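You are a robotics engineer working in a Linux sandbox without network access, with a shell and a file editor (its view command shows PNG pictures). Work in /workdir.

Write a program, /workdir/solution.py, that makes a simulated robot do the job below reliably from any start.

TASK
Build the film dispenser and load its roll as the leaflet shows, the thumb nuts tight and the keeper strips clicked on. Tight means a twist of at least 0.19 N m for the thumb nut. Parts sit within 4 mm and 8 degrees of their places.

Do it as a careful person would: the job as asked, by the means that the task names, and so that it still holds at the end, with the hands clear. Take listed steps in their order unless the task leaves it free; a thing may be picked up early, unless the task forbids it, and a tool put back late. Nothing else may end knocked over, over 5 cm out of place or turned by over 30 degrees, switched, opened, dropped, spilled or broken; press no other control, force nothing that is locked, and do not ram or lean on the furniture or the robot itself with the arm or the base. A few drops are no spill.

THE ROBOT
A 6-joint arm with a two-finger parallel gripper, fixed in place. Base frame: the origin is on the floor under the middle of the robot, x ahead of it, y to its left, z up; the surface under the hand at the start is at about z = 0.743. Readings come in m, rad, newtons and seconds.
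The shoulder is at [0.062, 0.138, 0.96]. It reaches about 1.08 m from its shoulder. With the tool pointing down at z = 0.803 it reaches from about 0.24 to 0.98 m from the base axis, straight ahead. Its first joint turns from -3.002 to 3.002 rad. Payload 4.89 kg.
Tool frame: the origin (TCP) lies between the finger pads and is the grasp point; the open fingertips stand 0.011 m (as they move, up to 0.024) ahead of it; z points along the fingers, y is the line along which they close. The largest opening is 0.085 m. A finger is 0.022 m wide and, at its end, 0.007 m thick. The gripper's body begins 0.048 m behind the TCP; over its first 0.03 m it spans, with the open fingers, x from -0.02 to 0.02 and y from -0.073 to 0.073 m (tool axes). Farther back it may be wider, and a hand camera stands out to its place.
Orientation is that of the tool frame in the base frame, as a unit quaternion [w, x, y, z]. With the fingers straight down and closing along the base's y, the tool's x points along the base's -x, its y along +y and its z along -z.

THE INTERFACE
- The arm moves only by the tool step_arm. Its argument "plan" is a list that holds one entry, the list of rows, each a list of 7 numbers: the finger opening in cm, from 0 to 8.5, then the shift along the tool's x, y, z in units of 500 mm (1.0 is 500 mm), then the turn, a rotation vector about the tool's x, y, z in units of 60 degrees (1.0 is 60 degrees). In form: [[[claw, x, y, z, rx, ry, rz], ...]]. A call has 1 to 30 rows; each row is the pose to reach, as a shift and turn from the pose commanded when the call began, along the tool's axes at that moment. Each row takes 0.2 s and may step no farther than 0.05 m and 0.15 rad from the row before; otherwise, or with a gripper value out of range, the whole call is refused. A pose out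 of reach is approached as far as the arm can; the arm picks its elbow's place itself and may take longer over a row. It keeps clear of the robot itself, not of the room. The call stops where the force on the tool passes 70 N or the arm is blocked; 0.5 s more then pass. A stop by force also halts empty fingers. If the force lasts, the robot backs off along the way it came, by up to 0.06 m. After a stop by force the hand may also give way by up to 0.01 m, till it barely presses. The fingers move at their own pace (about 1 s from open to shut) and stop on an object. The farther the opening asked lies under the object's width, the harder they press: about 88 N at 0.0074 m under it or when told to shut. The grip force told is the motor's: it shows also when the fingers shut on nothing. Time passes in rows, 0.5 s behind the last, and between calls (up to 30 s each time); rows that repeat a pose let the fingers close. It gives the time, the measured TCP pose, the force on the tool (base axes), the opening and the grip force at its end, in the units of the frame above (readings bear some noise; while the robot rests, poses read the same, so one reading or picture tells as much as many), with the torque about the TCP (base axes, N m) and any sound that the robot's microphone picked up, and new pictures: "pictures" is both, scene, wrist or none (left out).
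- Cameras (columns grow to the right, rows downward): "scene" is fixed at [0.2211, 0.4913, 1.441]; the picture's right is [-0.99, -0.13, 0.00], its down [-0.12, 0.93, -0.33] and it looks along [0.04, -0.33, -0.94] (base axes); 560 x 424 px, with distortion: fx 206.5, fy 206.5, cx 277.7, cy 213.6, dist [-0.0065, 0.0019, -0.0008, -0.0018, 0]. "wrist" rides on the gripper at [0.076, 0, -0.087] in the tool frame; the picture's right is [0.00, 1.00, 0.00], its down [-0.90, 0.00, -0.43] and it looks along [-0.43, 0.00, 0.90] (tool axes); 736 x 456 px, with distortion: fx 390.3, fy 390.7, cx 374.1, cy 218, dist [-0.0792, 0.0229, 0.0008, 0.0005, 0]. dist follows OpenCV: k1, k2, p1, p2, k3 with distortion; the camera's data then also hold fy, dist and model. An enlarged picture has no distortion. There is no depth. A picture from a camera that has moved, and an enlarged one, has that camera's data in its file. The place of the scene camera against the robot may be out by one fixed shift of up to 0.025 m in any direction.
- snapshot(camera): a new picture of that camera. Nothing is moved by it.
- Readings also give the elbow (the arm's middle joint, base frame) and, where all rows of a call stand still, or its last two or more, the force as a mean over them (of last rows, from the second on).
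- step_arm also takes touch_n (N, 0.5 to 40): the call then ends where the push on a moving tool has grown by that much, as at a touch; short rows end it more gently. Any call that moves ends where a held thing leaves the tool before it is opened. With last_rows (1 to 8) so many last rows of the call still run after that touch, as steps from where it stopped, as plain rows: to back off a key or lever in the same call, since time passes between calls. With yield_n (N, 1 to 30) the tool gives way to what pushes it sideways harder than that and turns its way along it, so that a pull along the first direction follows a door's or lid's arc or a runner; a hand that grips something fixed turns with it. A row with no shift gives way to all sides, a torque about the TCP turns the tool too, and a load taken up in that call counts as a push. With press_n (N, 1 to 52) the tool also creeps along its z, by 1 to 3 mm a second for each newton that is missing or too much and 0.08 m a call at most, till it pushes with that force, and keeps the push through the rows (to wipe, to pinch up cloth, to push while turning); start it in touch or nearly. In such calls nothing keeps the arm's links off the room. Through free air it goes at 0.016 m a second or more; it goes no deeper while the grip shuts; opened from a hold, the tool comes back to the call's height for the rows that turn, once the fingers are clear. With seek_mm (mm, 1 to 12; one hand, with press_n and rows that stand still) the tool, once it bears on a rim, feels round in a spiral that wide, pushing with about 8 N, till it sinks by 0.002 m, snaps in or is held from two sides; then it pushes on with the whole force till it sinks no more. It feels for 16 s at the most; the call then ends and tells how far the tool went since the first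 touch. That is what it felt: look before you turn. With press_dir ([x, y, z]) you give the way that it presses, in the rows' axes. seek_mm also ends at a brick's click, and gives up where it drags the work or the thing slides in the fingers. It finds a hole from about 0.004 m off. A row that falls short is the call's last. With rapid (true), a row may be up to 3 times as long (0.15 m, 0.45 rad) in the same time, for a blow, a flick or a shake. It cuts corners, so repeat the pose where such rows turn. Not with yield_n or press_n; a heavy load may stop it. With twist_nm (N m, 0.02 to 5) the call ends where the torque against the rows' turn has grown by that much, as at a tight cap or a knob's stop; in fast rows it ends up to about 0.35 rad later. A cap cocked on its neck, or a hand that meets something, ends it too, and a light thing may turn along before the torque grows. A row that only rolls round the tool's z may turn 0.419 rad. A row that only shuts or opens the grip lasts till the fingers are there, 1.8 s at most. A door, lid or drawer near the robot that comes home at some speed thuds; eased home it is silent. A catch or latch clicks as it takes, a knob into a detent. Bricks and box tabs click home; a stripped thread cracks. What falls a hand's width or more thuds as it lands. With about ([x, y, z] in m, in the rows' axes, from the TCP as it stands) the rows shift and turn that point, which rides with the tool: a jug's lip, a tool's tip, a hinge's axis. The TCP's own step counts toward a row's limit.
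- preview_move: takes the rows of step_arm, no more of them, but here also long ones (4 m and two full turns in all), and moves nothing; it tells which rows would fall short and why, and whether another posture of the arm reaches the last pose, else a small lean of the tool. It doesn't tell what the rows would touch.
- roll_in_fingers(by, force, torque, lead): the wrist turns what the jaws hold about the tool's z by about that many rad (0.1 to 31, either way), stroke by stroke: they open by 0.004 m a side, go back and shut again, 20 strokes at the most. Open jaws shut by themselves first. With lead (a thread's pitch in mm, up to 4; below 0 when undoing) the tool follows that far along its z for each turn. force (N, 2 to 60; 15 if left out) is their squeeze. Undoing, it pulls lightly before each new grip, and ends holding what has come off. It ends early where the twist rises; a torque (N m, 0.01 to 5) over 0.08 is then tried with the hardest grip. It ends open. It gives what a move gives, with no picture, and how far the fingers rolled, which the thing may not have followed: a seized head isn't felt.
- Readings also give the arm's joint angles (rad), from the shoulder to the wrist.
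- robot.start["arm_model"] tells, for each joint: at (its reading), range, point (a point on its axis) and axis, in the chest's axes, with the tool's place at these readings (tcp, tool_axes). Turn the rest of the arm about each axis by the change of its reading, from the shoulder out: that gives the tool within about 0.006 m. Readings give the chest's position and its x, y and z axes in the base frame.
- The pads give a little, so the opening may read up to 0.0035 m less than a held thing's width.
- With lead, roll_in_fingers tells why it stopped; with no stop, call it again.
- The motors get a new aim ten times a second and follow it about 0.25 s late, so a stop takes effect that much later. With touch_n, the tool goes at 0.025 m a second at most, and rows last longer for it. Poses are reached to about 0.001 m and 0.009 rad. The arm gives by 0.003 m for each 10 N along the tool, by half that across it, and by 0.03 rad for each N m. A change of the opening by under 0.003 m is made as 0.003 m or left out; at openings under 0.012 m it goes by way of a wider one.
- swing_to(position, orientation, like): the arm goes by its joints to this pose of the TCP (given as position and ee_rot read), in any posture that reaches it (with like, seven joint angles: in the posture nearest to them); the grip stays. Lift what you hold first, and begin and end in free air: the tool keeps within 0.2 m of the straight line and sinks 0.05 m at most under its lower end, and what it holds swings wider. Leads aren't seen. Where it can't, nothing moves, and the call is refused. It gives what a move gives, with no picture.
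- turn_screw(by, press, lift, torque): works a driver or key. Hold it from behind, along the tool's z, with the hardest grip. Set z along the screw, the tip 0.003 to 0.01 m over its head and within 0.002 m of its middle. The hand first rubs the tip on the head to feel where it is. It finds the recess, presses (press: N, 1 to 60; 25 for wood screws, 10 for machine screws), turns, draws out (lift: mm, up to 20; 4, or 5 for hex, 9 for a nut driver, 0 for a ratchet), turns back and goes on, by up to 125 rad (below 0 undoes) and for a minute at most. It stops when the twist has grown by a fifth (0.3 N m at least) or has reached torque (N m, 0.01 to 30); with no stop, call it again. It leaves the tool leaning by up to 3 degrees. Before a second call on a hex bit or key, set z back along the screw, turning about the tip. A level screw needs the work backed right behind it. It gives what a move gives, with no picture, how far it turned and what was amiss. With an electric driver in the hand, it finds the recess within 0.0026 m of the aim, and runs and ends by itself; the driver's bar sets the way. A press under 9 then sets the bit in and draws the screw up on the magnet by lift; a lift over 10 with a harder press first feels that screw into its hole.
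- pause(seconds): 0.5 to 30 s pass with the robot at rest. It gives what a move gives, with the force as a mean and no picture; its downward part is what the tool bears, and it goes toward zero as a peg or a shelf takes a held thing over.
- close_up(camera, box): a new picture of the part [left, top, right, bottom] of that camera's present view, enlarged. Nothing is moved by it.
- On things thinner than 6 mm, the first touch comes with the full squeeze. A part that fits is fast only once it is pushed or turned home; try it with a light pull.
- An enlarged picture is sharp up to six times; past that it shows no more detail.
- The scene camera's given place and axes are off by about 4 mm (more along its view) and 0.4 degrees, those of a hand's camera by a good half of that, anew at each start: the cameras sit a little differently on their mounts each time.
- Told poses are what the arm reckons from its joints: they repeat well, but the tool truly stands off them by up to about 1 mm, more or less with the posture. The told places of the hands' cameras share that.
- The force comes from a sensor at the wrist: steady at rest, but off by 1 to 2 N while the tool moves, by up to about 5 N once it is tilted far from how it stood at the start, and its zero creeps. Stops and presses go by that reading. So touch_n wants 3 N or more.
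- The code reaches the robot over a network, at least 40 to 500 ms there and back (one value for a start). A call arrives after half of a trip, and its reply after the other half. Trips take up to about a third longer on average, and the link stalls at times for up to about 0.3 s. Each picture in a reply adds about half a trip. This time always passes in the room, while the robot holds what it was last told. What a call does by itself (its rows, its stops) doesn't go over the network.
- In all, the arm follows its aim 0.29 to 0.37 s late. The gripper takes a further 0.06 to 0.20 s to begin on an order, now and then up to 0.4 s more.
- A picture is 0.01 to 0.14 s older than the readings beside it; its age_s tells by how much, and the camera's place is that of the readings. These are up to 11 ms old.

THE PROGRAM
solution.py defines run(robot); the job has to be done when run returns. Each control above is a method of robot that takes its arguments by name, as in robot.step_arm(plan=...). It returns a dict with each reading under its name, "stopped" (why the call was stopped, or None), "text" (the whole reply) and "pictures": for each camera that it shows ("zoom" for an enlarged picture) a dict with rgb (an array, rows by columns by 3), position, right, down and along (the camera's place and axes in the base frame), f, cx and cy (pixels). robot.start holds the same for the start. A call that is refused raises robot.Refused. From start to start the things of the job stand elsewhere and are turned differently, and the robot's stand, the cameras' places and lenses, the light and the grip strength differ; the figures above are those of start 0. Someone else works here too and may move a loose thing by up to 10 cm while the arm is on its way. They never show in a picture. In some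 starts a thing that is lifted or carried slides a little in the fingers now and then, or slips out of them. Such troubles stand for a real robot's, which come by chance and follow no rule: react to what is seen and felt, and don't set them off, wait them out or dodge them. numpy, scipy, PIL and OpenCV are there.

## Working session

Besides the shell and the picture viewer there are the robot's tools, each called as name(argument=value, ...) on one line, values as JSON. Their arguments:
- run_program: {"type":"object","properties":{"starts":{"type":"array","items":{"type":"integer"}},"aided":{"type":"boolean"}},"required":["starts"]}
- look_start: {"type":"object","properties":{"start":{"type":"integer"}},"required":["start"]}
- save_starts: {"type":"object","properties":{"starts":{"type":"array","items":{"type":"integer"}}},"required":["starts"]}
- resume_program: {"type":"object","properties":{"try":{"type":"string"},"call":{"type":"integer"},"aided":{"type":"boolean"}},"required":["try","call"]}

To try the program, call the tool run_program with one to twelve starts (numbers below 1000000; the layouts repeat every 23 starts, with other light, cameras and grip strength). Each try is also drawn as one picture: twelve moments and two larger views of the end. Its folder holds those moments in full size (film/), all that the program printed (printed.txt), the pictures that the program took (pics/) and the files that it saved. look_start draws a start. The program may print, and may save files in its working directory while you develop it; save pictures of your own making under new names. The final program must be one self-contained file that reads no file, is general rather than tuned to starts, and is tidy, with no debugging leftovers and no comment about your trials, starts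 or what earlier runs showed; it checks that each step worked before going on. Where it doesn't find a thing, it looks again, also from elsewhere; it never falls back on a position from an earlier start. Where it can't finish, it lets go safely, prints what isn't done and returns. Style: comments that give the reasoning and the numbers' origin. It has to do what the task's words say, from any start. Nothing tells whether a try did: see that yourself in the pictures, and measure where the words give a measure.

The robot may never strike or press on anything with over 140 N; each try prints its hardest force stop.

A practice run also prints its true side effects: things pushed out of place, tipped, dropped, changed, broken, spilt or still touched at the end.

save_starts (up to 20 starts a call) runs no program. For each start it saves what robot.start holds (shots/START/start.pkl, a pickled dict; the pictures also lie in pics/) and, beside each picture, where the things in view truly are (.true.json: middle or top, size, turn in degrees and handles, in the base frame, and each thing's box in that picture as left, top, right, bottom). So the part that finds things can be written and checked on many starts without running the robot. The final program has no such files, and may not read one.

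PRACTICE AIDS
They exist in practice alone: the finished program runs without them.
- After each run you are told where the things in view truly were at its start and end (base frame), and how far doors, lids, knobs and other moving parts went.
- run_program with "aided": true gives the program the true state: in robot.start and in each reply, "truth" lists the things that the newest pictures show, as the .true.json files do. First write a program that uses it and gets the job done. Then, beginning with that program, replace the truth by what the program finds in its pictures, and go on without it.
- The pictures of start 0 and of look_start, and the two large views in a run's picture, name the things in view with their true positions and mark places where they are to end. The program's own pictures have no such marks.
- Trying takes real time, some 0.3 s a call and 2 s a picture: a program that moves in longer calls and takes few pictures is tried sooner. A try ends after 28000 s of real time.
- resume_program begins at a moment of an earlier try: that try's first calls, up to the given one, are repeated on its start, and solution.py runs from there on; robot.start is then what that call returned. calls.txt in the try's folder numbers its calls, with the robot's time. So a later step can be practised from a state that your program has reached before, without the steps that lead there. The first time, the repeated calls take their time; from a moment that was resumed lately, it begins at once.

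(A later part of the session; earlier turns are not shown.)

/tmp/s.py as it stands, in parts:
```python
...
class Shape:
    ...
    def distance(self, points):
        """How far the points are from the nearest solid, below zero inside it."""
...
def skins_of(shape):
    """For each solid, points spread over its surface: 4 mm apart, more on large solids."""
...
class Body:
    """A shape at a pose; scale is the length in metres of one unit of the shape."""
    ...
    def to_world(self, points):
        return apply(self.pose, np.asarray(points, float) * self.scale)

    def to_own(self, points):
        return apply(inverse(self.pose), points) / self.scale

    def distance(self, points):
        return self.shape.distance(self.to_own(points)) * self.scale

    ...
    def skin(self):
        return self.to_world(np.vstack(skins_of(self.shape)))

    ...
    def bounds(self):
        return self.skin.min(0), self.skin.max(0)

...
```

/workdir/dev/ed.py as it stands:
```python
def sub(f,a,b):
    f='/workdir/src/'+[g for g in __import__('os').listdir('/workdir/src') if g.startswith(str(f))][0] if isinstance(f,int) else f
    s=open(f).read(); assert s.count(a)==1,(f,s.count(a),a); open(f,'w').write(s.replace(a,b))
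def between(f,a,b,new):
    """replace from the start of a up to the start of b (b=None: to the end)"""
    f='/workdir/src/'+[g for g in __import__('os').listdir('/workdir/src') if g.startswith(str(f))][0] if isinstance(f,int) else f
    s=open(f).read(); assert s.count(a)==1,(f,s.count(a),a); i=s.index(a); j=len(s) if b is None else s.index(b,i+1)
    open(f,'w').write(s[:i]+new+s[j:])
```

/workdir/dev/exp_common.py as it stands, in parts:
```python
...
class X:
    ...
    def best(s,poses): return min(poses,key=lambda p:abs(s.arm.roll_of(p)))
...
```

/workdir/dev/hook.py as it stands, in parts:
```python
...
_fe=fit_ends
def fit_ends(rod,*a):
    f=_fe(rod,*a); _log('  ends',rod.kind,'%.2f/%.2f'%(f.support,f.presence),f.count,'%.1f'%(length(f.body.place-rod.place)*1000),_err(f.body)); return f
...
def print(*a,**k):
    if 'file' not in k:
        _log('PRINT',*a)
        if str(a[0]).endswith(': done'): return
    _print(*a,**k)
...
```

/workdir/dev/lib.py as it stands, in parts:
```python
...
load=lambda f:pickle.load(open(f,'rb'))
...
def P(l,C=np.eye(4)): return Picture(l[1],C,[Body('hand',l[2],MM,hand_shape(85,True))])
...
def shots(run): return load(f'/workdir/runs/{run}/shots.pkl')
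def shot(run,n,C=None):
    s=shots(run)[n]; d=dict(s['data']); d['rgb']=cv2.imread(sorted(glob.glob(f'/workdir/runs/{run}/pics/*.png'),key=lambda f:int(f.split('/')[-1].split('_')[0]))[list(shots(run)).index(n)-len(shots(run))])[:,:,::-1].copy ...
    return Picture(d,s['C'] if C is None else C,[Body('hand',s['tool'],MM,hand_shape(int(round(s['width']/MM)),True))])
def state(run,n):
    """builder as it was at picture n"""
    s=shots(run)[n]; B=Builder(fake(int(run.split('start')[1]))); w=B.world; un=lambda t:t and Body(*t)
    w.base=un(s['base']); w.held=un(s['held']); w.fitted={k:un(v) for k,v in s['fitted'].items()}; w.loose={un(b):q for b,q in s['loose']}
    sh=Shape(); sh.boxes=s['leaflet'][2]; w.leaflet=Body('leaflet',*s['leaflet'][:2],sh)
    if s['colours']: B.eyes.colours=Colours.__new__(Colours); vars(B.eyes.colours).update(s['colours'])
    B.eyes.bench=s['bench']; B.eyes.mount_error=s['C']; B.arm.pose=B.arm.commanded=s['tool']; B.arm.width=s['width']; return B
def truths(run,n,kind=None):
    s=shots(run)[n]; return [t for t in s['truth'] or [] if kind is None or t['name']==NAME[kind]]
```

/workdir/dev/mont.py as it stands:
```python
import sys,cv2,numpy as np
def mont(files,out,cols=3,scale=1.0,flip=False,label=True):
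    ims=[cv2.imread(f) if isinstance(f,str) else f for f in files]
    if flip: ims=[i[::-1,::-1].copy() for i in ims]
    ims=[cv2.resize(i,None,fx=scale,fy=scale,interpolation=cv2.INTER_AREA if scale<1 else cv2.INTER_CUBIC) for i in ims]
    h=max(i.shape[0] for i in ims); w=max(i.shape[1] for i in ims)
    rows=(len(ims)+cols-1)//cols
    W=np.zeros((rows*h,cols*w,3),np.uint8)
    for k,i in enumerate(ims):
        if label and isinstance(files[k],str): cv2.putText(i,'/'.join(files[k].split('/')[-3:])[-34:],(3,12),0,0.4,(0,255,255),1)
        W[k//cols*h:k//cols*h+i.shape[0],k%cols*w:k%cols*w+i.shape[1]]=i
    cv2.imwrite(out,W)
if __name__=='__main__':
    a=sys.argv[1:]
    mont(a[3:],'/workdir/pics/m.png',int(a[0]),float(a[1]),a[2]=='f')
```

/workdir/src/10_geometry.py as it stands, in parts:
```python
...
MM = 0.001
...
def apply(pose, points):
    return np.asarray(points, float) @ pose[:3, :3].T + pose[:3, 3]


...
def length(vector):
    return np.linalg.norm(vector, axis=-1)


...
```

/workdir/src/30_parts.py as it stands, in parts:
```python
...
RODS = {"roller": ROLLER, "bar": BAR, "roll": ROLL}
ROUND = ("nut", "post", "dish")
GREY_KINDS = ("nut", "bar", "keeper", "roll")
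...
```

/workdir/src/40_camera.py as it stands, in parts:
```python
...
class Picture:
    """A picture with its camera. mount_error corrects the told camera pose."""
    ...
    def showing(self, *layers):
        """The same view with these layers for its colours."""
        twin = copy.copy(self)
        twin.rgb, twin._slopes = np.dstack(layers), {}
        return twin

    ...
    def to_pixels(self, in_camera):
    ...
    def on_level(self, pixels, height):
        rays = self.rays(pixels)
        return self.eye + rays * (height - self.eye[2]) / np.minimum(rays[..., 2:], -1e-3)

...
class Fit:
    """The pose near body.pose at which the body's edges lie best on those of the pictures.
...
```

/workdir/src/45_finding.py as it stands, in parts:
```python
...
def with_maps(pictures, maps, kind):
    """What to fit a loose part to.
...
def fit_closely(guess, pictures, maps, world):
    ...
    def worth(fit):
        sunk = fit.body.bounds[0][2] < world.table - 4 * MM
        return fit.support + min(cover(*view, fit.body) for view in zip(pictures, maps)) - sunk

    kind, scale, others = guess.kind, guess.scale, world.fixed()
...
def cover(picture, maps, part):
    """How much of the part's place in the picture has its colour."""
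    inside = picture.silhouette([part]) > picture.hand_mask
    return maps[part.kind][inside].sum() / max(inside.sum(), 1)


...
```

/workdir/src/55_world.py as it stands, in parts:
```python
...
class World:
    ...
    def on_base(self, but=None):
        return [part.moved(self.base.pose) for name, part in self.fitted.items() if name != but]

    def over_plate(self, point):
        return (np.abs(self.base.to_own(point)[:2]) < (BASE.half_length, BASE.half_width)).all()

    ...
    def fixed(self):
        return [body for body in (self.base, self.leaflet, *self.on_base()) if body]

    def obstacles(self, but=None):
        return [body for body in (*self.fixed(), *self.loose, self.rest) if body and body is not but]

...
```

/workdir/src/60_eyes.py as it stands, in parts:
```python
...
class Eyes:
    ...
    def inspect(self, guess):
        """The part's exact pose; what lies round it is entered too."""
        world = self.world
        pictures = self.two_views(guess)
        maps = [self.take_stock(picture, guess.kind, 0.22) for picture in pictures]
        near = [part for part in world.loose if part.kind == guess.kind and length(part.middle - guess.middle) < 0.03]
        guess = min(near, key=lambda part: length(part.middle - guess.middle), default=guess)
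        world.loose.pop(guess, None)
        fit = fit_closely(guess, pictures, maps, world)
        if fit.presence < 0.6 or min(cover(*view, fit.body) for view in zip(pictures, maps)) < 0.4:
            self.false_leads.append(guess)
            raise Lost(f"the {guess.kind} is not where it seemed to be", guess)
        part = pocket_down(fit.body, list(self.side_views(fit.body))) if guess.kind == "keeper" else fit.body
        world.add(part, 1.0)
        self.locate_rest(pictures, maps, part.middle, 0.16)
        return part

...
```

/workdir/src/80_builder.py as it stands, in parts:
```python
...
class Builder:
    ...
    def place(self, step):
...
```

View /workdir/pics/m.png

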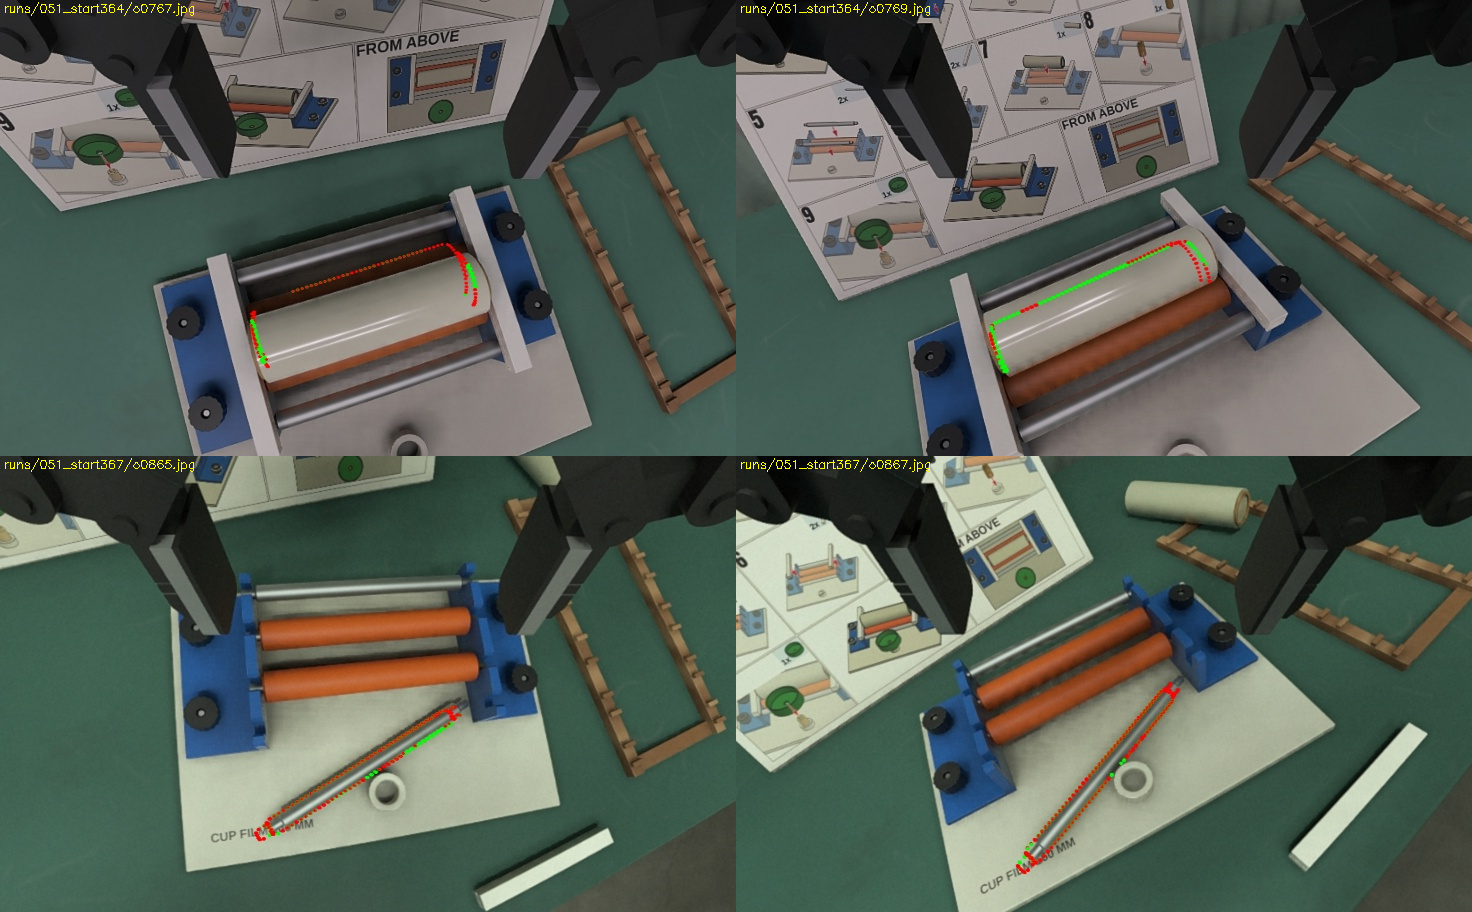

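```bash
cd /workdir; cat dev/lib.py dev/t9.py; grep -n "def clearance" -A22 src/20_shapes.py; grep -l INJECT runs/*/log.txt | cut -d/ -f2 | tr '\n' ' '; df -h . | tail -1
```

```text
import itertools,functools,cv2,numpy as np,pickle,glob,sys,time
from types import SimpleNamespace
from scipy.spatial.transform import Rotation
import copy
from scipy.spatial import cKDTree
from scipy.optimize import least_squares
sys.path.insert(0,'/workdir/dev')
from mont import mont
np.set_printoptions(suppress=True,precision=3,linewidth=200)
PIXEL_ORIGIN=0.5
for f in sorted(glob.glob('/workdir/src/*.py')): exec(compile(open(f).read(),f,'exec'))
def overlay(probes,pic=None,k=1):
    pic=pic or probes[0].picture
    im=cv2.resize(pic.rgb[:,:,::-1],None,fx=k,fy=k,interpolation=cv2.INTER_CUBIC)
    for p in probes:
        ok,off=p.matches(1.5)
        for q,o in zip(p.pixels,ok): cv2.circle(im,tuple(int(round(v*16)) for v in (q+.5)*k-.5),14,(0,255,0) if o else (0,0,255),-1,cv2.LINE_AA,4)
    return im
load=lambda f:pickle.load(open(f,'rb'))
MOUNT=make_pose([0.0770,-0.0003,-0.0862],np.column_stack([[0,1,0],[-0.9027,0,-0.4302],[-0.4302,0,0.9027]]))
def finger_shape(w):
    s=Shape(); s.boxes=hand_shape(w).boxes[:10]; return s
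def wpic(f,C=np.eye(4),w=85):
    d=load(f); p=Picture(d,C); p.hand=[Body('hand',p.told@inverse(MOUNT),MM,finger_shape(w))]; p.data=d; return p

def log_of(st):
    L=load(glob.glob(f'/workdir/runs/02[45]_start{st}/log.pkl')[0]); out=[]
    for tag,d,pose,T in L:
        if tag!='touch': d=dict(d); d['rgb']=cv2.imdecode(d['rgb'],1)
        out.append((tag,d,pose,T))
    return out
STARTS=[115,116,117,119,120,121,123,124,125,128,130,134,136,137]
NAME={'base':'dispenser base','cheek':'side cheek','nut':'thumb nut','keeper':'keeper strip','post':'dish post','dish':'cup dish','roller':'cradle roller','bar':'guide bar','roll':'narrow film roll'}
KIND={v:k for k,v in NAME.items()}
def true_body(kind,t,S):
    z=t['centre'][2] if kind in RODS else t['foot_top_z'][0]
    return Body(kind,shift(*t['centre'][:2],z)@turn(z=(t['yaw']-(90 if kind in('cheek','keeper') else 0))*DEG),S)
def P(l,C=np.eye(4)): return Picture(l[1],C,[Body('hand',l[2],MM,hand_shape(85,True))])
def world_of(st):
    L=log_of(st); bp,S,C=load('/workdir/dev/cal.pkl')[st]; T={}
    for l in L:
        if l[0]!='touch':
            for t in l[3] or []:
                if t['name'] in KIND and t['name']!='dispenser base': T[t['name'],round(t['centre'][0],2),round(t['centre'][1],2)]=t
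    parts=[]
    for t in T.values():
        b=true_body(KIND[t['name']],t,S); b.truth=t
        if not any(o.kind==b.kind and length(o.place-b.place)<0.008 for o in parts): parts.append(b)
    return L,Body('base',bp,S),C,parts


def fake(st): return SimpleNamespace(start=load(f'/workdir/shots/{st%23}/start.pkl'),Refused=KeyError)
@functools.lru_cache(None)
def shots(run): return load(f'/workdir/runs/{run}/shots.pkl')
def shot(run,n,C=None):
    s=shots(run)[n]; d=dict(s['data']); d['rgb']=cv2.imread(sorted(glob.glob(f'/workdir/runs/{run}/pics/*.png'),key=lambda f:int(f.split('/')[-1].split('_')[0]))[list(shots(run)).index(n)-len(shots(run))])[:,:,::-1].copy()
    return Picture(d,s['C'] if C is None else C,[Body('hand',s['tool'],MM,hand_shape(int(round(s['width']/MM)),True))])
def state(run,n):
    """builder as it was at picture n"""
    s=shots(run)[n]; B=Builder(fake(int(run.split('start')[1]))); w=B.world; un=lambda t:t and Body(*t)
    w.base=un(s['base']); w.held=un(s['held']); w.fitted={k:un(v) for k,v in s['fitted'].items()}; w.loose={un(b):q for b,q in s['loose']}
    sh=Shape(); sh.boxes=s['leaflet'][2]; w.leaflet=Body('leaflet',*s['leaflet'][:2],sh)
    if s['colours']: B.eyes.colours=Colours.__new__(Colours); vars(B.eyes.colours).update(s['colours'])
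    B.eyes.bench=s['bench']; B.eyes.mount_error=s['C']; B.arm.pose=B.arm.commanded=s['tool']; B.arm.width=s['width']; return B
def truths(run,n,kind=None):
    s=shots(run)[n]; return [t for t in s['truth'] or [] if kind is None or t['name']==NAME[kind]]
exec(open('/workdir/dev/lib.py').read())
run=sys.argv[1]; kind=sys.argv[2]; ims=[]
for n in map(int,sys.argv[3:]):
    p=shot(run,n); T=truths(run,n,kind); c=min((p.project(np.array(t['centre'])) for t in T),key=lambda c:length(c-(368,150)))
    w,h=(130,70) if kind not in('nut','post') else (52,28)
    im=cv2.getRectSubPix(p.rgb[:,:,::-1].copy(),(2*w,2*h),tuple(map(float,c))); ims.append(cv2.resize(im,(650,350),interpolation=cv2.INTER_CUBIC))
if len(ims)%2: ims.append(ims[0]*0)
cv2.imwrite('/workdir/pics/m.png',np.vstack([np.hstack(ims[i:i+2]) for i in range(0,len(ims),2)]))
165:def clearance(bodies, obstacles, enough):
166-    """The least gap between the bodies and the obstacles, or enough where it is more than that."""
167-    gap = enough
168-    for pair in itertools.product(bodies, obstacles):
169-        for one, other in (pair, pair[::-1]):
170-            low, high = other.bounds[0] - enough, other.bounds[1] + enough
171-            if (one.bounds[1] > low).all() and (one.bounds[0] < high).all():
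172-                near = one.skin[((one.skin > low) & (one.skin < high)).all(1)]
173-                if len(near):
174-                    gap = min(gap, other.distance(near).min())
175-    return gap
176-
177-
031_start11 031_start14 031_start7 036_start240 036_start242 036_start243 036_start244 036_start249 036_start250 036_start260 051_start360 051_start361 051_start362 051_start363 051_start364 051_start365 051_start366 051_start367 /dev/vda        252G   11G   72G  13% /
```

```bash
cd /workdir; sed -n 75,222p src/40_camera.py
```

```text
                pixels = self.to_pixels(in_camera[in_camera[:, 2] > 0.01]).round().astype(np.int32)
                if len(pixels):
                    cv2.fillConvexPoly(mask, cv2.convexHull(pixels), 1)
        return cv2.dilate(mask, disc(grown))

    def hand_mask(self):
        return self.silhouette(self.hand, 4)

    def slopes(self, shrink):
        """Colour gradients of the picture, shrunk that many times, and the size of their grain.

        They are taken of the logarithm, so that an edge counts alike in light and in shade."""
        if shrink not in self._slopes:
            image = np.log(self.rgb.astype(np.float32) + 25)
            image = cv2.GaussianBlur(image, (0, 0), 0.7 * shrink)[::shrink, ::shrink]
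            across, down = (cv2.Scharr(image, -1, *order, scale=1 / 32) for order in ((1, 0), (0, 1)))
            self._slopes[shrink] = across, down, float(np.median(length(across[::3, ::3])))
        return self._slopes[shrink]


def disc(radius):
    return cv2.getStructuringElement(cv2.MORPH_ELLIPSE, (2 * int(radius) + 1,) * 2)


def sample(image, pixels):
    return cv2.remap(image, pixels.astype(np.float32), None, cv2.INTER_LINEAR, borderMode=cv2.BORDER_REPLICATE)


class EdgeProbe:
    """A body's visible edge points in one picture, with the picture's edges beside each.

    offsets (pixels along the normal) and strengths (0 to 1) list the likeliest edges per point;
    rates tells how each point moves along its normal as the body shifts and turns in frame."""

    def __init__(self, body, frame, picture, others, shrink, reach):
        self.picture, self.shrink = picture, shrink
        self.pixel = max(body.distance(picture.eye), 0.08) / picture.focal[0]
        eye = body.to_own(picture.eye)
        points, directions = body.shape.edge_points(eye, min(5 * self.pixel / body.scale * np.sqrt(shrink), 4.0))
        keep = ~body.shape.hides(points, eye, -0.15)
        facing = keep.sum()
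        keep[keep] = picture.shows(body.to_world(points[keep]), others, 3 * shrink)
        self.share_seen = keep.sum() / max(facing, 1)
        self.points = points[keep]
        self.pixels = picture.project(body.to_world(self.points))
        tangents = unit(picture.project(body.to_world(self.points + 0.1 * directions[keep])) - self.pixels)
        self.normals = tangents[:, ::-1] * (1, -1)
        in_frame = apply(inverse(frame), body.to_world(self.points))
        moved = [picture.project(apply(frame @ nudge(1e-5 * change), in_frame)) for change in np.eye(6)]
        self.rates = np.column_stack([((m - self.pixels) * self.normals).sum(1) / 1e-5 for m in moved])
        self.offsets = self.strengths = np.zeros((0, 6))
        if keep.any():
            self._find_edges(tangents, shrink, reach)

    def _find_edges(self, tangents, shrink, reach):
        across, down, grain = self.picture.slopes(shrink)
        line = self.pixels[:, None] / shrink + np.arange(-reach, reach + 1)[:, None] * self.normals[:, None]
        gx, gy = (np.mean([sample(slope, line + side * tangents[:, None]) for side in (-1.5, 0, 1.5)], 0)
                  for slope in (across, down))
        nx, ny = self.normals[:, 0, None, None], self.normals[:, 1, None, None]
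        steep, askew = length(gx * nx + gy * ny), length(gx * ny - gy * nx)
        before, peak, after = steep[:, :-2], steep[:, 1:-1], steep[:, 2:]
        clear = np.maximum(peak - 2 * askew[:, 1:-1] - grain, 0)
        strength = clear / (clear + 0.02) * ((peak > before) & (peak >= after))
        offset = np.arange(1 - reach, reach) + 0.5 * (after - before) / np.maximum(2 * peak - before - after, 1e-6)
        best = np.argsort(-strength, 1)[:, :6]
        self.strengths = np.take_along_axis(strength, best, 1)
        self.offsets = np.take_along_axis(offset, best, 1) * shrink * (self.strengths > 0)

    def matches(self, within):
        """The points that have an edge within so many pixels, and that edge's offset."""
        near = self.strengths * (np.abs(self.offsets) < within)
        best = near.argmax(1)[:, None]
        return np.take_along_axis(near, best, 1)[:, 0] > 0.2, np.take_along_axis(self.offsets, best, 1)[:, 0]


class Fit:
    """The pose near body.pose at which the body's edges lie best on those of the pictures.

    spread gives the doubt about that pose along and about the axes of frame, by default the
    body's own (m, rad; 0 holds it fixed). Many trial poses are weighed on shrunk pictures, so
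    that a neighbouring edge can't trap the search, and the best is refined on ever finer ones.
    The riders move with the body and lend it their edges; the others only hide edges.
    support is the share of the visible edge points that end right on an edge; it tells which of
    two fits is better. presence counts those that end near one; it tells whether the body is there."""

    def __init__(self, body, pictures, spread, others=(), frame=None, riders=()):
        spread, frame = np.asarray(spread, float), body.pose if frame is None else frame

        def probe(motion, shrinks, reach):
            group = [member.moved(motion) for member in (body, *riders)]
            return [EdgeProbe(member, frame, picture, [*others, *(b for b in group if b is not member)], shrink, reach)
                    for member in group for picture, shrink in zip(pictures, shrinks)]

        motion, total, whole = np.eye(4), np.zeros(6), np.ones(len(pictures), int)
        moves = [length(p.rates * spread) for p in probe(motion, whole, 4)]
        doubt = np.array([np.percentile(np.concatenate([[1.0], *moves[k::len(pictures)]]), 80)
                          for k in range(len(pictures))])
        # The search covers 2.5 times the doubt in at most 24 pixels of the shrunk picture.
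        shrinks = 2 ** np.clip(np.ceil(np.log2(np.maximum(doubt, 0.1) * 2.5 / 24)), 0, 3).astype(int)
        reach = int(np.clip(max(doubt / shrinks) * 2.5, 6, 24))
        for stage in range(int(np.log2(shrinks.max())) + 3):
            probes = probe(motion, shrinks, reach)
            if sum(len(p.points) for p in probes) < 8:
                break
            total += self._best_step(probes, spread, total, reach, search=stage == 0)
            motion = frame @ nudge(total * spread) @ inverse(frame)
            shrinks, reach = np.maximum(shrinks // (2 if stage else 1), 1), 6
        self.body, self.change, self.probes = body.moved(motion), total * spread, probe(motion, whole, 6)
        # Edges are rounded by some tenths of a millimetre, which shows in enlarged pictures.
        found = [np.concatenate([p.matches(max(pixels, slack / p.pixel))[0] for p in self.probes])
                 for pixels, slack in ((1.2, 0.35 * MM), (2.5, 1.2 * MM))]
        self.support, self.presence = np.mean(found, 1) if len(found[0]) >= 8 else (0.0, 0.0)
        self.count = len(found[0])
        self.share_seen = max(p.share_seen for p in self.probes[:len(pictures)])

    @staticmethod
    def _best_step(probes, spread, so_far, reach, search):
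        """The change of pose, in units of spread, that the probes' edges favour."""
        rates = np.vstack([p.rates / p.shrink for p in probes]) * spread
        offsets = np.vstack([p.offsets / p.shrink for p in probes]).astype(np.float32)
        strengths = np.vstack([p.strengths for p in probes]).astype(np.float32)
        if search:
            thin = slice(None, None, len(rates) // 300 + 1)
            rates, offsets, strengths = rates[thin], offsets[thin], strengths[thin]
        # Neighbouring points err alike, so all of them count as 60 independent ones at most.
        weight, no_edge = min(1.0, 60 / len(rates)), 0.15

        def weigh(steps, blur):
            miss = offsets - (steps @ rates.T).astype(np.float32)[..., None]
            pull = strengths * np.exp(-0.5 * (miss / np.float32(blur)) ** 2)
            likelihood = pull.sum(-1) + no_edge
            merit = weight * np.log(pull.max(-1) + no_edge).sum(-1) - 0.5 * ((steps + so_far) ** 2).sum(-1)
            return merit, pull / likelihood[..., None]

        steps, blurs = np.zeros((1, 6)), [2.0, 1.5, 1.0, 1.0, 0.8, 0.8]
        if search:
            trials = np.random.default_rng(0).normal(size=(1200, 6)) * (spread > 0)
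            blurs = np.geomspace(max(reach / 7, 1.5), 0.9, 8)
            steps = np.vstack([steps, trials[np.argsort(-weigh(trials, blurs[0])[0])[:40]]])
        for blur in blurs:
            share = weigh(steps, blur)[1] * weight / blur ** 2
            stiffness = (rates.T * share.sum(-1)[:, None]) @ rates + np.eye(6)
            steps = np.linalg.solve(stiffness, ((share * offsets).sum(-1) @ rates - so_far)[..., None])[..., 0]
        return steps[weigh(steps, blurs[-1])[0].argmax()]
```

```bash
cd /workdir; cat > dev/t20.py <<'E'
# replays the inspections of parts lying on or by the base
exec(open('/workdir/dev/lib.py').read())
import re,os,multiprocessing as mp
def centre(b): return b.to_world(np.mean([np.vstack(skins_of(b.shape)).min(0),np.vstack(skins_of(b.shape)).max(0)],0))
def cases():
    out=[]
    for f in sorted(glob.glob('/workdir/runs/0[3-9]*/log.txt')):
        run=f.split('/')[-2]
        if run<'036' or not os.path.exists(f[:-7]+'shots.pkl'): continue
        txt=open(f).read()
        if 'slipped' not in txt: continue
        S=shots(run); keys=list(S); seen=[]
        for n,kind in dict.fromkeys(re.findall(r'^\[(\d+) \d+s\]   fit fit_closely (\w+)',txt,re.M)):
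            n=int(n); a=keys[keys.index(n)-1]; s=S[a]; base=Body(*s['base'])
            p=Picture({**s['data'],'rgb':np.zeros((456,736,3),np.uint8)},s['C']); aim=p.on_level(p.to_pixels(Eyes.AIM),base.place[2]+0.02)
            if base.distance(aim[None])[0]>0.045 or not truths(run,n,kind): continue
            if sum(k==kind and length(q-aim)<0.03 for k,q in seen)>=2: continue
            seen.append((kind,aim)); out.append((run,a,n,kind,aim))
        shots.cache_clear()
    return out
def one(c):
    run,a,n,kind,aim=c; B=state(run,a); w=B.world
    w.outline=apply(B.eyes.bench,np.array([(-.6,-.35,0),(.6,-.35,0),(.6,.35,0),(-.6,.35,0)]))[:,:2].astype(np.float32)
    g=min((b for b in w.loose if b.kind==kind),key=lambda b:length(b.middle-aim))
    pics=[shot(run,a),shot(run,n)]; B.eyes.two_views=lambda p:pics
    global pocket_down; pocket_down=lambda k,p:k; B.eyes.side_views=lambda p:[]
    got=[]; F=fit_closely
    def fc(*x): got.append(F(*x)); return got[-1]
    globals()['fit_closely']=fc
    try: B.eyes.inspect(g); ok='ok  '
    except Lost: ok='LOST'
    globals()['fit_closely']=F
    f=got[-1]; fitted=[centre(b) for b in w.on_base() if b.kind==kind]
    T=[t for t in truths(run,n,kind)+truths(run,a,kind) if all(length(q-t['centre'])>0.006 for q in fitted)]
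    e=min((centre(f.body)-t['centre'] for t in T),key=length,default=np.ones(3))*1000
    return f"{run} {a} {n} {kind:6s} {ok} {f.support:.2f}/{f.presence:.2f} err {np.round(e)} at {np.round(w.base.to_own(f.body.middle))} {'BAD' if (length(e)>3.5)==(ok!='LOST') else ''}"
if __name__=='__main__':
    if not os.path.exists('/workdir/dev/cases20.pkl') or 'new' in sys.argv: pickle.dump(cases(),open('/workdir/dev/cases20.pkl','wb'))
    C=[c for c in load('/workdir/dev/cases20.pkl') if len(sys.argv)<2 or 'new' in sys.argv or c[3] in sys.argv]
    with mp.Pool(2) as P:
        for r in P.imap(one,C): print(r,flush=True)
E
export OMP_NUM_THREADS=1; time python3 dev/t20.py new > dev/t20_a.txt; cat dev/t20_a.txt
```

```text
036_start240 241 243 nut    ok   0.91/0.97 err [-0. -1.  0.] at [183.  55.   9.] 
036_start240 265 267 nut    ok   0.93/0.95 err [ 0. -0. -1.] at [-14.  27.  18.] 
036_start240 496 499 roller ok   0.85/0.90 err [ 1.  0. -1.] at [-49.  56.  49.] 
036_start240 583 586 roller ok   0.81/0.88 err [ 1. -1. -0.] at [-131.  -46.   21.] 
036_start242 324 326 nut    ok   0.66/0.77 err [ 1.  0. -1.] at [-139.  -95.   22.] 
036_start242 554 557 roller ok   0.66/0.80 err [ 0. -1.  1.] at [283.  88.  20.] 
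036_start242 616 619 roller ok   0.69/0.83 err [ 0. -0.  1.] at [151.  45.  44.] 
036_start242 638 640 roller ok   0.84/0.86 err [1. 0. 1.] at [-1. 17. 35.] 
036_start242 700 702 bar    ok   0.83/0.85 err [0. 0. 0.] at [  58. -137.    6.] 
036_start242 714 716 bar    ok   0.84/0.86 err [0. 0. 1.] at [  59. -137.    7.] 
036_start242 785 787 keeper ok   0.88/0.89 err [ 0.  0. -0.] at [-86.  36.  56.] 
036_start242 885 887 keeper ok   0.94/0.94 err [ 0.  0. -0.] at [86. 36. 56.] 
036_start243 80 82 cheek  ok   0.81/0.86 err [ 1.  2. -1.] at [-114.   36.   30.] 
036_start243 650 652 keeper ok   0.76/0.78 err [10. -6.  0.] at [-103.   39.   21.] BAD
036_start243 667 669 keeper ok   0.72/0.85 err [ 2.  1. -1.] at [-104.   28.   20.] 
036_start244 409 411 nut    ok   0.90/0.99 err [1. 0. 0.] at [-182.  116.    8.] 
036_start244 514 517 roller ok   0.91/0.95 err [ 1.  1. -0.] at [ 1. 57. 34.] 
036_start244 595 598 bar    ok   0.66/0.77 err [ 0.  1. -1.] at [32. 41. 41.] 
036_start244 627 629 bar    ok   0.86/0.88 err [-0.  0.  0.] at [183. -42.   7.] 
036_start244 697 699 keeper ok   0.74/0.87 err [-0.  1.  0.] at [-61.  -3.  53.] 
036_start244 850 852 post   ok   0.62/0.82 err [-0.  1. -2.] at [  7. -64.  28.] 
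036_start249 77 79 cheek  LOST 0.51/0.57 err [ -1.   0. -17.] at [-99.  32.  39.] 
036_start249 85 87 cheek  ok   0.58/0.63 err [ -1.   0. -17.] at [-99.  32.  38.] BAD
036_start250 155 157 cheek  LOST 0.27/0.35 err [ 16.   3. -38.] at [-132.   47.   29.] 
036_start250 202 204 cheek  LOST 0.15/0.19 err [-38.   8. -28.] at [-165.    9.   24.] 
036_start260 93 95 cheek  ok   0.82/0.88 err [-0.  0. -1.] at [-64.  37.  39.] 
036_start260 168 170 cheek  ok   0.88/0.95 err [-1. -0.  1.] at [ -50. -135.   30.] 
036_start260 361 363 nut    ok   0.96/1.00 err [ 1.  1. -0.] at [-41. -65.  18.] 
036_start260 485 487 nut    ok   0.86/0.90 err [-0.  1. -0.] at [126.   5.  28.] 
036_start260 549 552 roller ok   0.88/0.91 err [-0.  0.  1.] at [18.  4. 45.] 
036_start260 730 733 bar    LOST 0.77/0.93 err [-33. 411.  11.] at [ 0. 49. 16.] 
036_start260 831 833 bar    LOST 0.46/0.60 err [-2. -0.  0.] at [ 94. -35.  16.] BAD
036_start260 881 883 bar    LOST 0.44/0.58 err [-2. -1.  0.] at [ 94. -35.  16.] BAD
036_start260 941 943 bar    ok   0.48/0.63 err [-1.  1.  1.] at [ 93. -33.  17.] 
042_start240 655 657 post   ok   0.88/0.97 err [-0. -0. -1.] at [172.  17.  17.] 
042_start244 509 511 bar    ok   0.87/0.87 err [-1.  0. -0.] at [183. -43.   6.] 
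043_start315 567 569 keeper ok   0.98/0.98 err [ 0.  0. -0.] at [ 100. -150.    6.] 
043_start317 103 105 nut    ok   0.84/0.89 err [ 0. -1. -1.] at [-194.  -43.    9.] 
043_start317 662 664 keeper ok   0.99/0.99 err [ 0. -1. -0.] at [ -24. -128.    6.] 
047_start324 273 275 nut    ok   0.79/0.84 err [-0.  0. -1.] at [-29. -54.  21.] 
047_start324 287 289 nut    ok   0.79/0.82 err [-0.  0. -1.] at [-29. -54.  22.] 
047_start328 307 309 nut    ok   0.95/0.96 err [ 1. -0.  1.] at [-95. 143.   9.] 
047_start328 691 693 post   ok   0.88/0.96 err [ 0.  1. -2.] at [-187.   18.   17.] 
047_start358 437 439 nut    ok   0.93/0.96 err [ 0. -1. -0.] at [-183.   -8.    9.] 
047_start358 460 462 nut    ok   0.81/0.94 err [ 1. -1. -1.] at [52. 43. 18.] 
047_start358 760 762 roll   LOST 0.08/0.12 err [-77. 181.  10.] at [ 28. -17.  31.] 
050_start324 4 6 nut    ok   0.79/0.83 err [ 0.  0. -1.] at [-29. -54.  21.] 
050_start324 16 18 nut    ok   0.77/0.83 err [-0.  0. -1.] at [-29. -54.  22.] 
051_start360 88 90 cheek  ok   0.75/0.81 err [-0.  0. -0.] at [-113.   37.   31.] 
051_start360 460 462 roller ok   0.87/0.89 err [-0.  0. -0.] at [28. -1. 46.] 
051_start360 648 650 bar    ok   0.88/0.89 err [-0. -1.  0.] at [206.  50.   6.] 
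051_start360 683 685 bar    ok   0.87/0.88 err [-0. -0.  0.] at [194.  51.   6.] 
051_start360 893 895 dish   ok   0.54/0.71 err [  1.   2. -21.] at [ -1. -67.  32.] BAD
051_start361 272 274 nut    ok   0.92/0.93 err [-0.  0. -0.] at [-127.    5.   28.] 
051_start361 580 583 roller ok   0.88/0.95 err [ 0.  1. -0.] at [-1. 18. 34.] 
051_start361 613 615 bar    LOST 0.48/0.58 err [-1. -0.  1.] at [107. -61.  16.] BAD
051_start361 621 623 bar    LOST 0.49/0.58 err [-1. -0.  1.] at [107. -60.  16.] BAD
051_start361 707 710 bar    LOST 0.81/0.85 err [ -9. 155.   0.] at [ 0. 48. 16.] 
051_start361 718 721 bar    LOST 0.73/0.81 err [  9. 177.  -0.] at [-0. 76. 15.] 
051_start361 729 732 bar    ok   0.45/0.65 err [-3.  3.  1.] at [103. -60.  16.] BAD
051_start361 799 801 keeper ok   0.98/0.99 err [-0.  0.  0.] at [ 100. -147.    6.] 
051_start361 891 894 roll   ok   0.66/0.78 err [ 0. -0.  2.] at [ 3. 41. 70.] 
051_start362 190 192 nut    ok   0.89/0.91 err [-0.  1.  0.] at [-102.  147.    8.] 
051_start362 290 292 nut    ok   0.82/0.90 err [ 0. -0. -6.] at [13. 58. 14.] BAD
051_start362 591 593 keeper ok   0.91/0.96 err [ 1.  0. -1.] at [-100.   25.   21.] 
051_start362 608 610 keeper ok   0.87/0.92 err [ 1. -0. -2.] at [-100.   25.   20.] 
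051_start364 76 78 cheek  ok   0.87/0.92 err [-0. -0. -1.] at [-83.  42.  40.] 
051_start364 164 166 cheek  ok   0.87/0.92 err [-1. -0.  0.] at [ -35. -117.   21.] 
051_start364 432 434 nut    ok   0.94/0.99 err [-0. -1. -0.] at [125. -45.  18.] 
051_start364 704 706 keeper ok   0.97/0.98 err [-0. -0.  0.] at [-44. -82.  16.] 
051_start364 767 769 roll   ok   0.62/0.76 err [  3.   4. -25.] at [-1. 42. 38.] BAD
051_start364 778 780 roll   ok   0.62/0.75 err [  3.   4. -24.] at [-2. 42. 39.] BAD
051_start365 427 429 roller ok   0.94/0.96 err [ 0. -1.  0.] at [-1. 57. 34.] 
051_start365 546 548 bar    ok   0.65/0.74 err [ 3. -7.  4.] at [  7. -14.  43.] BAD
051_start365 604 606 keeper ok   0.98/0.99 err [-1. -0.  1.] at [ 168. -134.    6.] 
051_start365 629 631 keeper ok   0.89/0.93 err [-1. -1.  1.] at [-48. -78.  17.] 
051_start365 689 691 keeper LOST 0.59/0.73 err [ 181. -151.   18.] at [ 13. -11.  24.] 
051_start365 883 885 dish   ok   0.95/0.99 err [ 0. -1. -0.] at [ -39. -127.   17.] 
051_start366 367 369 nut    ok   0.84/0.90 err [ 1.  0. -1.] at [103.  22.  22.] 
051_start366 509 511 roller ok   0.65/0.84 err [-1.  1.  1.] at [ 146. -119.   18.] 
051_start366 559 561 roller ok   0.84/0.86 err [-0.  0.  2.] at [-1. 17. 36.] 
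051_start366 592 594 bar    ok   0.68/0.81 err [ 0.  2. -2.] at [158. -93.  14.] 
051_start366 690 692 keeper ok   0.94/0.95 err [-0.  0.  1.] at [-86.  37.  56.] 
051_start366 747 750 keeper ok   0.84/0.98 err [-0.  1.  1.] at [-161.  145.    6.] 
051_start367 398 400 nut    ok   0.81/0.92 err [ 1.  1. -0.] at [ 55. -17.  18.] 
051_start367 570 572 roller ok   0.80/0.89 err [-0.  1.  0.] at [  78. -144.   12.] 
051_start367 614 616 bar    ok   0.56/0.79 err [-8. 10.  0.] at [ 7. 34. 40.] BAD
051_start367 625 627 bar    ok   0.53/0.77 err [-5. 11. -1.] at [ 8. 38. 39.] BAD
051_start367 636 638 bar    ok   0.59/0.80 err [-8. 16. -5.] at [ 2. 38. 35.] BAD
051_start367 647 649 bar    ok   0.55/0.76 err [-13.  22.  -1.] at [10. 37. 40.] BAD
051_start367 685 687 bar    ok   0.66/0.69 err [  60. -112.  -37.] at [158.  23.   6.] BAD
051_start367 729 731 bar    ok   0.74/0.81 err [-13.  26.  -6.] at [-4. 39. 34.] BAD
051_start367 820 822 bar    LOST 0.33/0.50 err [-0.  1.  0.] at [ -5. -45.  17.] BAD
051_start367 865 867 bar    LOST 0.33/0.49 err [-9.  6. -0.] at [-13. -49.  16.] 
real	2m10.435s
user	4m11.951s
sys	0m3.470s
```

```bash
cd /workdir; cp -r src /tmp/src_051; cat dev/ed.py; grep -n "with_maps" src/*.py; sed -n 98,140p src/45_finding.py; sed -n 95,163p src/20_shapes.py
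```

```text
def sub(f,a,b):
    f='/workdir/src/'+[g for g in __import__('os').listdir('/workdir/src') if g.startswith(str(f))][0] if isinstance(f,int) else f
    s=open(f).read(); assert s.count(a)==1,(f,s.count(a),a); open(f,'w').write(s.replace(a,b))
def between(f,a,b,new):
    """replace from the start of a up to the start of b (b=None: to the end)"""
    f='/workdir/src/'+[g for g in __import__('os').listdir('/workdir/src') if g.startswith(str(f))][0] if isinstance(f,int) else f
    s=open(f).read(); assert s.count(a)==1,(f,s.count(a),a); i=s.index(a); j=len(s) if b is None else s.index(b,i+1)
    open(f,'w').write(s[:i]+new+s[j:])
src/45_finding.py:247:def with_maps(pictures, maps, kind):
src/45_finding.py:277:    views = with_maps(pictures, maps, kind)
src/45_finding.py:367:                fit = fit_lying(kind, lie, place, scale, with_maps([picture], [maps], kind))
src/60_eyes.py:261:        fit = Fit(part, with_maps([picture], [maps], part.kind), (MM, MM, 0, 0, 0, 0.01 * (part.kind not in ROUND)),
class Colours:
    """Tells the parts from the table by their tint: the logarithms of red and of blue over green.

    The base's plate is taken as white, which removes the camera's colour cast. The tints are
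    then about: table (-0.35, 0.05), cheek (-0.5, 0.6), dish (-0.7, -0.5), roller (0.55, -1),
    post (0.15, -0.8), the wooden rest (0.2, -0.4), the film CREAM and the other parts GREY.
    The limits below lie between these."""

    GREY, CREAM = np.array([(-0.03, 0.04), (-0.01, -0.07)], np.float32)

    def __init__(self, picture, base):
        view = TopView(picture, base.place, 0.25, 4 * MM)
        colours = sample(picture.rgb, view.pixels)
        gap = base.distance(view.points + BASE.top * base.scale * UP)
        self.white = np.median(colours[view.seen & (gap < 2 * MM)], 0).astype(np.float32)
        tints = self._split(colours[view.seen & (gap > 15 * MM)])[:, :2]
        strength = length(tints - self.GREY)
        self.table = np.median(tints[strength >= min(0.12, np.median(strength))], 0)

    def _split(self, rgb):
        red, green, blue = np.moveaxis(np.log(rgb / self.white + 0.03), -1, 0)
        return np.stack([red - green, blue - green, green], -1)

    def maps(self, picture):
        """For each kind of thing, how much each pixel looks like it (0 to 1)."""
        split = self._split(cv2.GaussianBlur(picture.rgb.astype(np.float32), (0, 0), 0.7))
        tint, red, blue = split[..., :2], split[..., 0], split[..., 1]
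        bare = (length(tint - self.table) < 0.5 * length(self.table - self.GREY)) & (picture.hand_mask == 0)
        bare = cv2.morphologyEx(bare.astype(np.uint8), cv2.MORPH_OPEN, disc(2))
        # Sheen and shade change the table's look, so parts are compared with the table near them.
        usual = np.array([*self.table, np.median(split[..., 2][bare >= bare.max()])], np.float32)
        weight = cv2.blur(bare.astype(np.float32), (151, 151))[..., None]
        table = (cv2.blur(split * bare[..., None], (151, 151)) + 0.01 * usual) / (weight + 0.01)
        grey, cream = (ramp(length(tint - own) / length(table[..., :2] - own), 0.7, 0.4)
                       for own in (self.GREY, self.CREAM))
        light, bluer = split[..., 2] - table[..., 2], blue - table[..., 1]
        return {"table": bare, "bar": grey, "nut": grey * ramp(light, 0.2, 0.0),
                "keeper": grey * ramp(light, 0.0, 0.25), "roll": cream * ramp(light, -0.2, 0.0),
                "cheek": ramp(bluer, 0.1, 0.25), "roller": ramp(red, 0.2, 0.35),
                "dish": ramp(bluer, -0.08, -0.18) * ramp(red, -0.1, -0.25),
                "post": ramp(blue, -0.2, -0.4) * ramp(np.abs(red - 0.1), 0.35, 0.25),
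                "wood": ramp(red, 0.0, 0.1) * ramp(blue, -0.08, -0.2)}

    for low, high in shape.boxes:
        spacing = max(4.0, np.median(high - low) / 6)
        grid = np.stack(np.meshgrid(*(steps(a, b, spacing) for a, b in zip(low, high))), -1).reshape(-1, 3)
        skins.append(grid[((grid == low) | (grid == high)).any(1)])
    for foot, axis, radius, size, bore in shape.tubes:
        spacing, points = max(4.0, radius / 4), []
        circles = [(radius, at) for at in steps(0, size, spacing)]
        circles += [(r, at) for r in steps(bore, radius, spacing)[:-1] for at in (0, size)]
        for r, at in circles:
            angles = np.linspace(0, 2 * np.pi, 4 * int(np.pi * r / spacing / 2 + 1), endpoint=False)
            circle = np.column_stack([np.full(len(angles), at), r * np.cos(angles), r * np.sin(angles)])
            points.append(foot + np.roll(circle, axis, 1))
        skins.append(np.vstack(points))
    return skins


class Body:
    """A shape at a pose; scale is the length in metres of one unit of the shape."""

    def __init__(self, kind, pose, scale, shape=None):
        self.kind, self.pose, self.scale = kind, pose, scale
        self.shape = shape or SHAPES[kind]

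    @property
    def place(self):
        return self.pose[:3, 3]

    def at(self, pose):
        return Body(self.kind, pose, self.scale, self.shape)

    def moved(self, motion):
        return self.at(motion @ self.pose)

    def to_world(self, points):
        return apply(self.pose, np.asarray(points, float) * self.scale)

    def to_own(self, points):
        return apply(inverse(self.pose), points) / self.scale

    def distance(self, points):
        return self.shape.distance(self.to_own(points)) * self.scale

    def skin(self):
        return self.to_world(np.vstack(skins_of(self.shape)))

    def bounds(self):
        return self.skin.min(0), self.skin.max(0)

    @property
    def middle(self):
        return np.mean(self.bounds, 0)

    @property
    def level_frame(self):
        return shift(*self.middle) @ turn(z=bearing(self.pose[:3, 0]))


class Cloud:
    """An obstacle of which only some points are known."""

    def __init__(self, points):
        self.skin, self.tree = points, cKDTree(points)
        self.bounds = points.min(0), points.max(0)

    def distance(self, points):
        return self.tree.query(points)[0]
```

```bash
cd /workdir; python3 - <<'E'
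exec(open('dev/ed.py').read())
between(45,'def with_maps','def fit_ends','''def with_maps(pictures, maps, part, world):
    """What to fit a loose part to.

    A shiny rod's flank may be as dark as the table, while its gloss and its shadow have strong edges.
    So there its colour map is used too: as a fourth colour, and by itself."""
    if part.kind not in RODS or (part.kind in GREY_KINDS and world.over_plate(part.middle)):
        return pictures
    layers = [100 * 4 ** m[part.kind] for m in maps]
    return [view for picture, layer in zip(pictures, layers)
            for view in (picture.showing(picture.rgb, layer), picture.showing(layer, layer))]


''')
sub(45,'''        sunk = fit.body.bounds[0][2] < world.table - 4 * MM
        return fit.support + min(cover(*view, fit.body) for view in zip(pictures, maps)) - sunk
''','''        coloured = min(cover(*view, fit.body) for view in zip(pictures, maps))
        return fit.support + coloured - min(1, 10 * world.sunk(fit.body))
''')
sub(45,'with_maps(pictures, maps, kind)','with_maps(pictures, maps, guess, world)')
sub(45,'with_maps([picture], [maps], kind)','with_maps([picture], [maps], best[1], world)')
sub(60,'''        fit = Fit(part, with_maps([picture], [maps], part.kind), (MM, MM, 0, 0, 0, 0.01 * (part.kind not in ROUND)),
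                  world.fixed(), part.level_frame)
''','''        spread = (MM, MM, 0, 0, 0, 0.01 * (part.kind not in ROUND))
        fit = Fit(part, with_maps([picture], [maps], part, world), spread, world.fixed(), part.level_frame)
''')
sub(55,'''    def obstacles(self''','''    def sunk(self, part):
        """The share of a part's surface that would be inside the table or something fixed."""
        depths = [self.table - part.skin[:, 2] - 2 * MM, *(-body.distance(part.skin) for body in self.fixed())]
        return (np.max(depths, 0) > 2 * MM).mean()

    def obstacles(self''')
E
export OMP_NUM_THREADS=1; python3 dev/t20.py > dev/t20_b.txt; diff dev/t20_a.txt dev/t20_b.txt | grep '^>' ; grep -c BAD dev/t20_?.txt
```

```text
> 036_start244 595 598 bar    ok   0.60/0.77 err [-1.  2.  4.] at [30. 41. 46.] BAD
> 036_start250 155 157 cheek  LOST 0.14/0.21 err [-27.  10. -14.] at [-170.   17.   37.] 
> 036_start250 202 204 cheek  LOST 0.12/0.17 err [-31. -13. -38.] at [-146.    2.   29.] 
> 036_start260 730 733 bar    LOST 0.82/0.89 err [-44. 403.  11.] at [-0. 35. 16.] 
> 036_start260 831 833 bar    ok   0.69/0.78 err [-0.  1.  0.] at [ 94. -32.  16.] 
> 036_start260 881 883 bar    ok   0.70/0.77 err [-0.  1.  0.] at [ 94. -33.  16.] 
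> 036_start260 941 943 bar    ok   0.68/0.77 err [-0.  1.  0.] at [ 95. -33.  16.] 
> 047_start358 760 762 roll   LOST 0.28/0.32 err [-90. 302.  25.] at [ -59. -103.   46.] 
> 051_start360 893 895 dish   ok   0.92/0.98 err [-0.  0. -0.] at [  0. -69.  51.] 
> 051_start361 613 615 bar    ok   0.75/0.78 err [-0. -0.  0.] at [107. -60.  16.] 
> 051_start361 621 623 bar    ok   0.74/0.77 err [-1.  0.  0.] at [107. -60.  16.] 
> 051_start361 707 710 bar    ok   0.68/0.74 err [-13.  14.   1.] at [ 89. -58.  16.] BAD
> 051_start361 718 721 bar    LOST 0.92/0.92 err [  8. 176.   0.] at [-0. 74. 16.] 
> 051_start361 729 732 bar    ok   0.82/0.85 err [-8.  8.  1.] at [ 96. -59.  16.] BAD
> 051_start361 891 894 roll   ok   0.89/0.96 err [-0.  0.  0.] at [ 2. 41. 69.] 
> 051_start364 767 769 roll   ok   0.97/0.99 err [-1.  0.  0.] at [-1. 37. 60.] 
> 051_start364 778 780 roll   ok   0.97/0.98 err [-1.  0.  0.] at [-1. 37. 60.] 
> 051_start365 546 548 bar    ok   0.77/0.84 err [  0.   3. -10.] at [ -2. -10.  30.] BAD
> 051_start366 592 594 bar    ok   0.72/0.81 err [  4.  -2. -11.] at [163. -93.   6.] BAD
> 051_start367 614 616 bar    ok   0.64/0.77 err [-8. 20. -3.] at [-0. 40. 37.] BAD
> 051_start367 625 627 bar    ok   0.72/0.84 err [-8. 15. -6.] at [ 3. 37. 35.] BAD
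> 051_start367 636 638 bar    ok   0.69/0.83 err [-14.  23.  -6.] at [-6. 37. 34.] BAD
> 051_start367 647 649 bar    ok   0.66/0.75 err [ 2. -2. -4.] at [37. 36. 37.] BAD
> 051_start367 685 687 bar    ok   0.71/0.71 err [  27. -133.  -37.] at [157. -14.   6.] BAD
> 051_start367 729 731 bar    ok   0.75/0.87 err [-4. 11. -2.] at [13. 38. 38.] BAD
> 051_start367 820 822 bar    ok   0.80/0.85 err [ 0.  1. -0.] at [ -5. -45.  16.] 
> 051_start367 865 867 bar    ok   0.78/0.83 err [ 0.  1. -0.] at [ -4. -45.  16.] 
dev/t20_a.txt:19
dev/t20_b.txt:14
```

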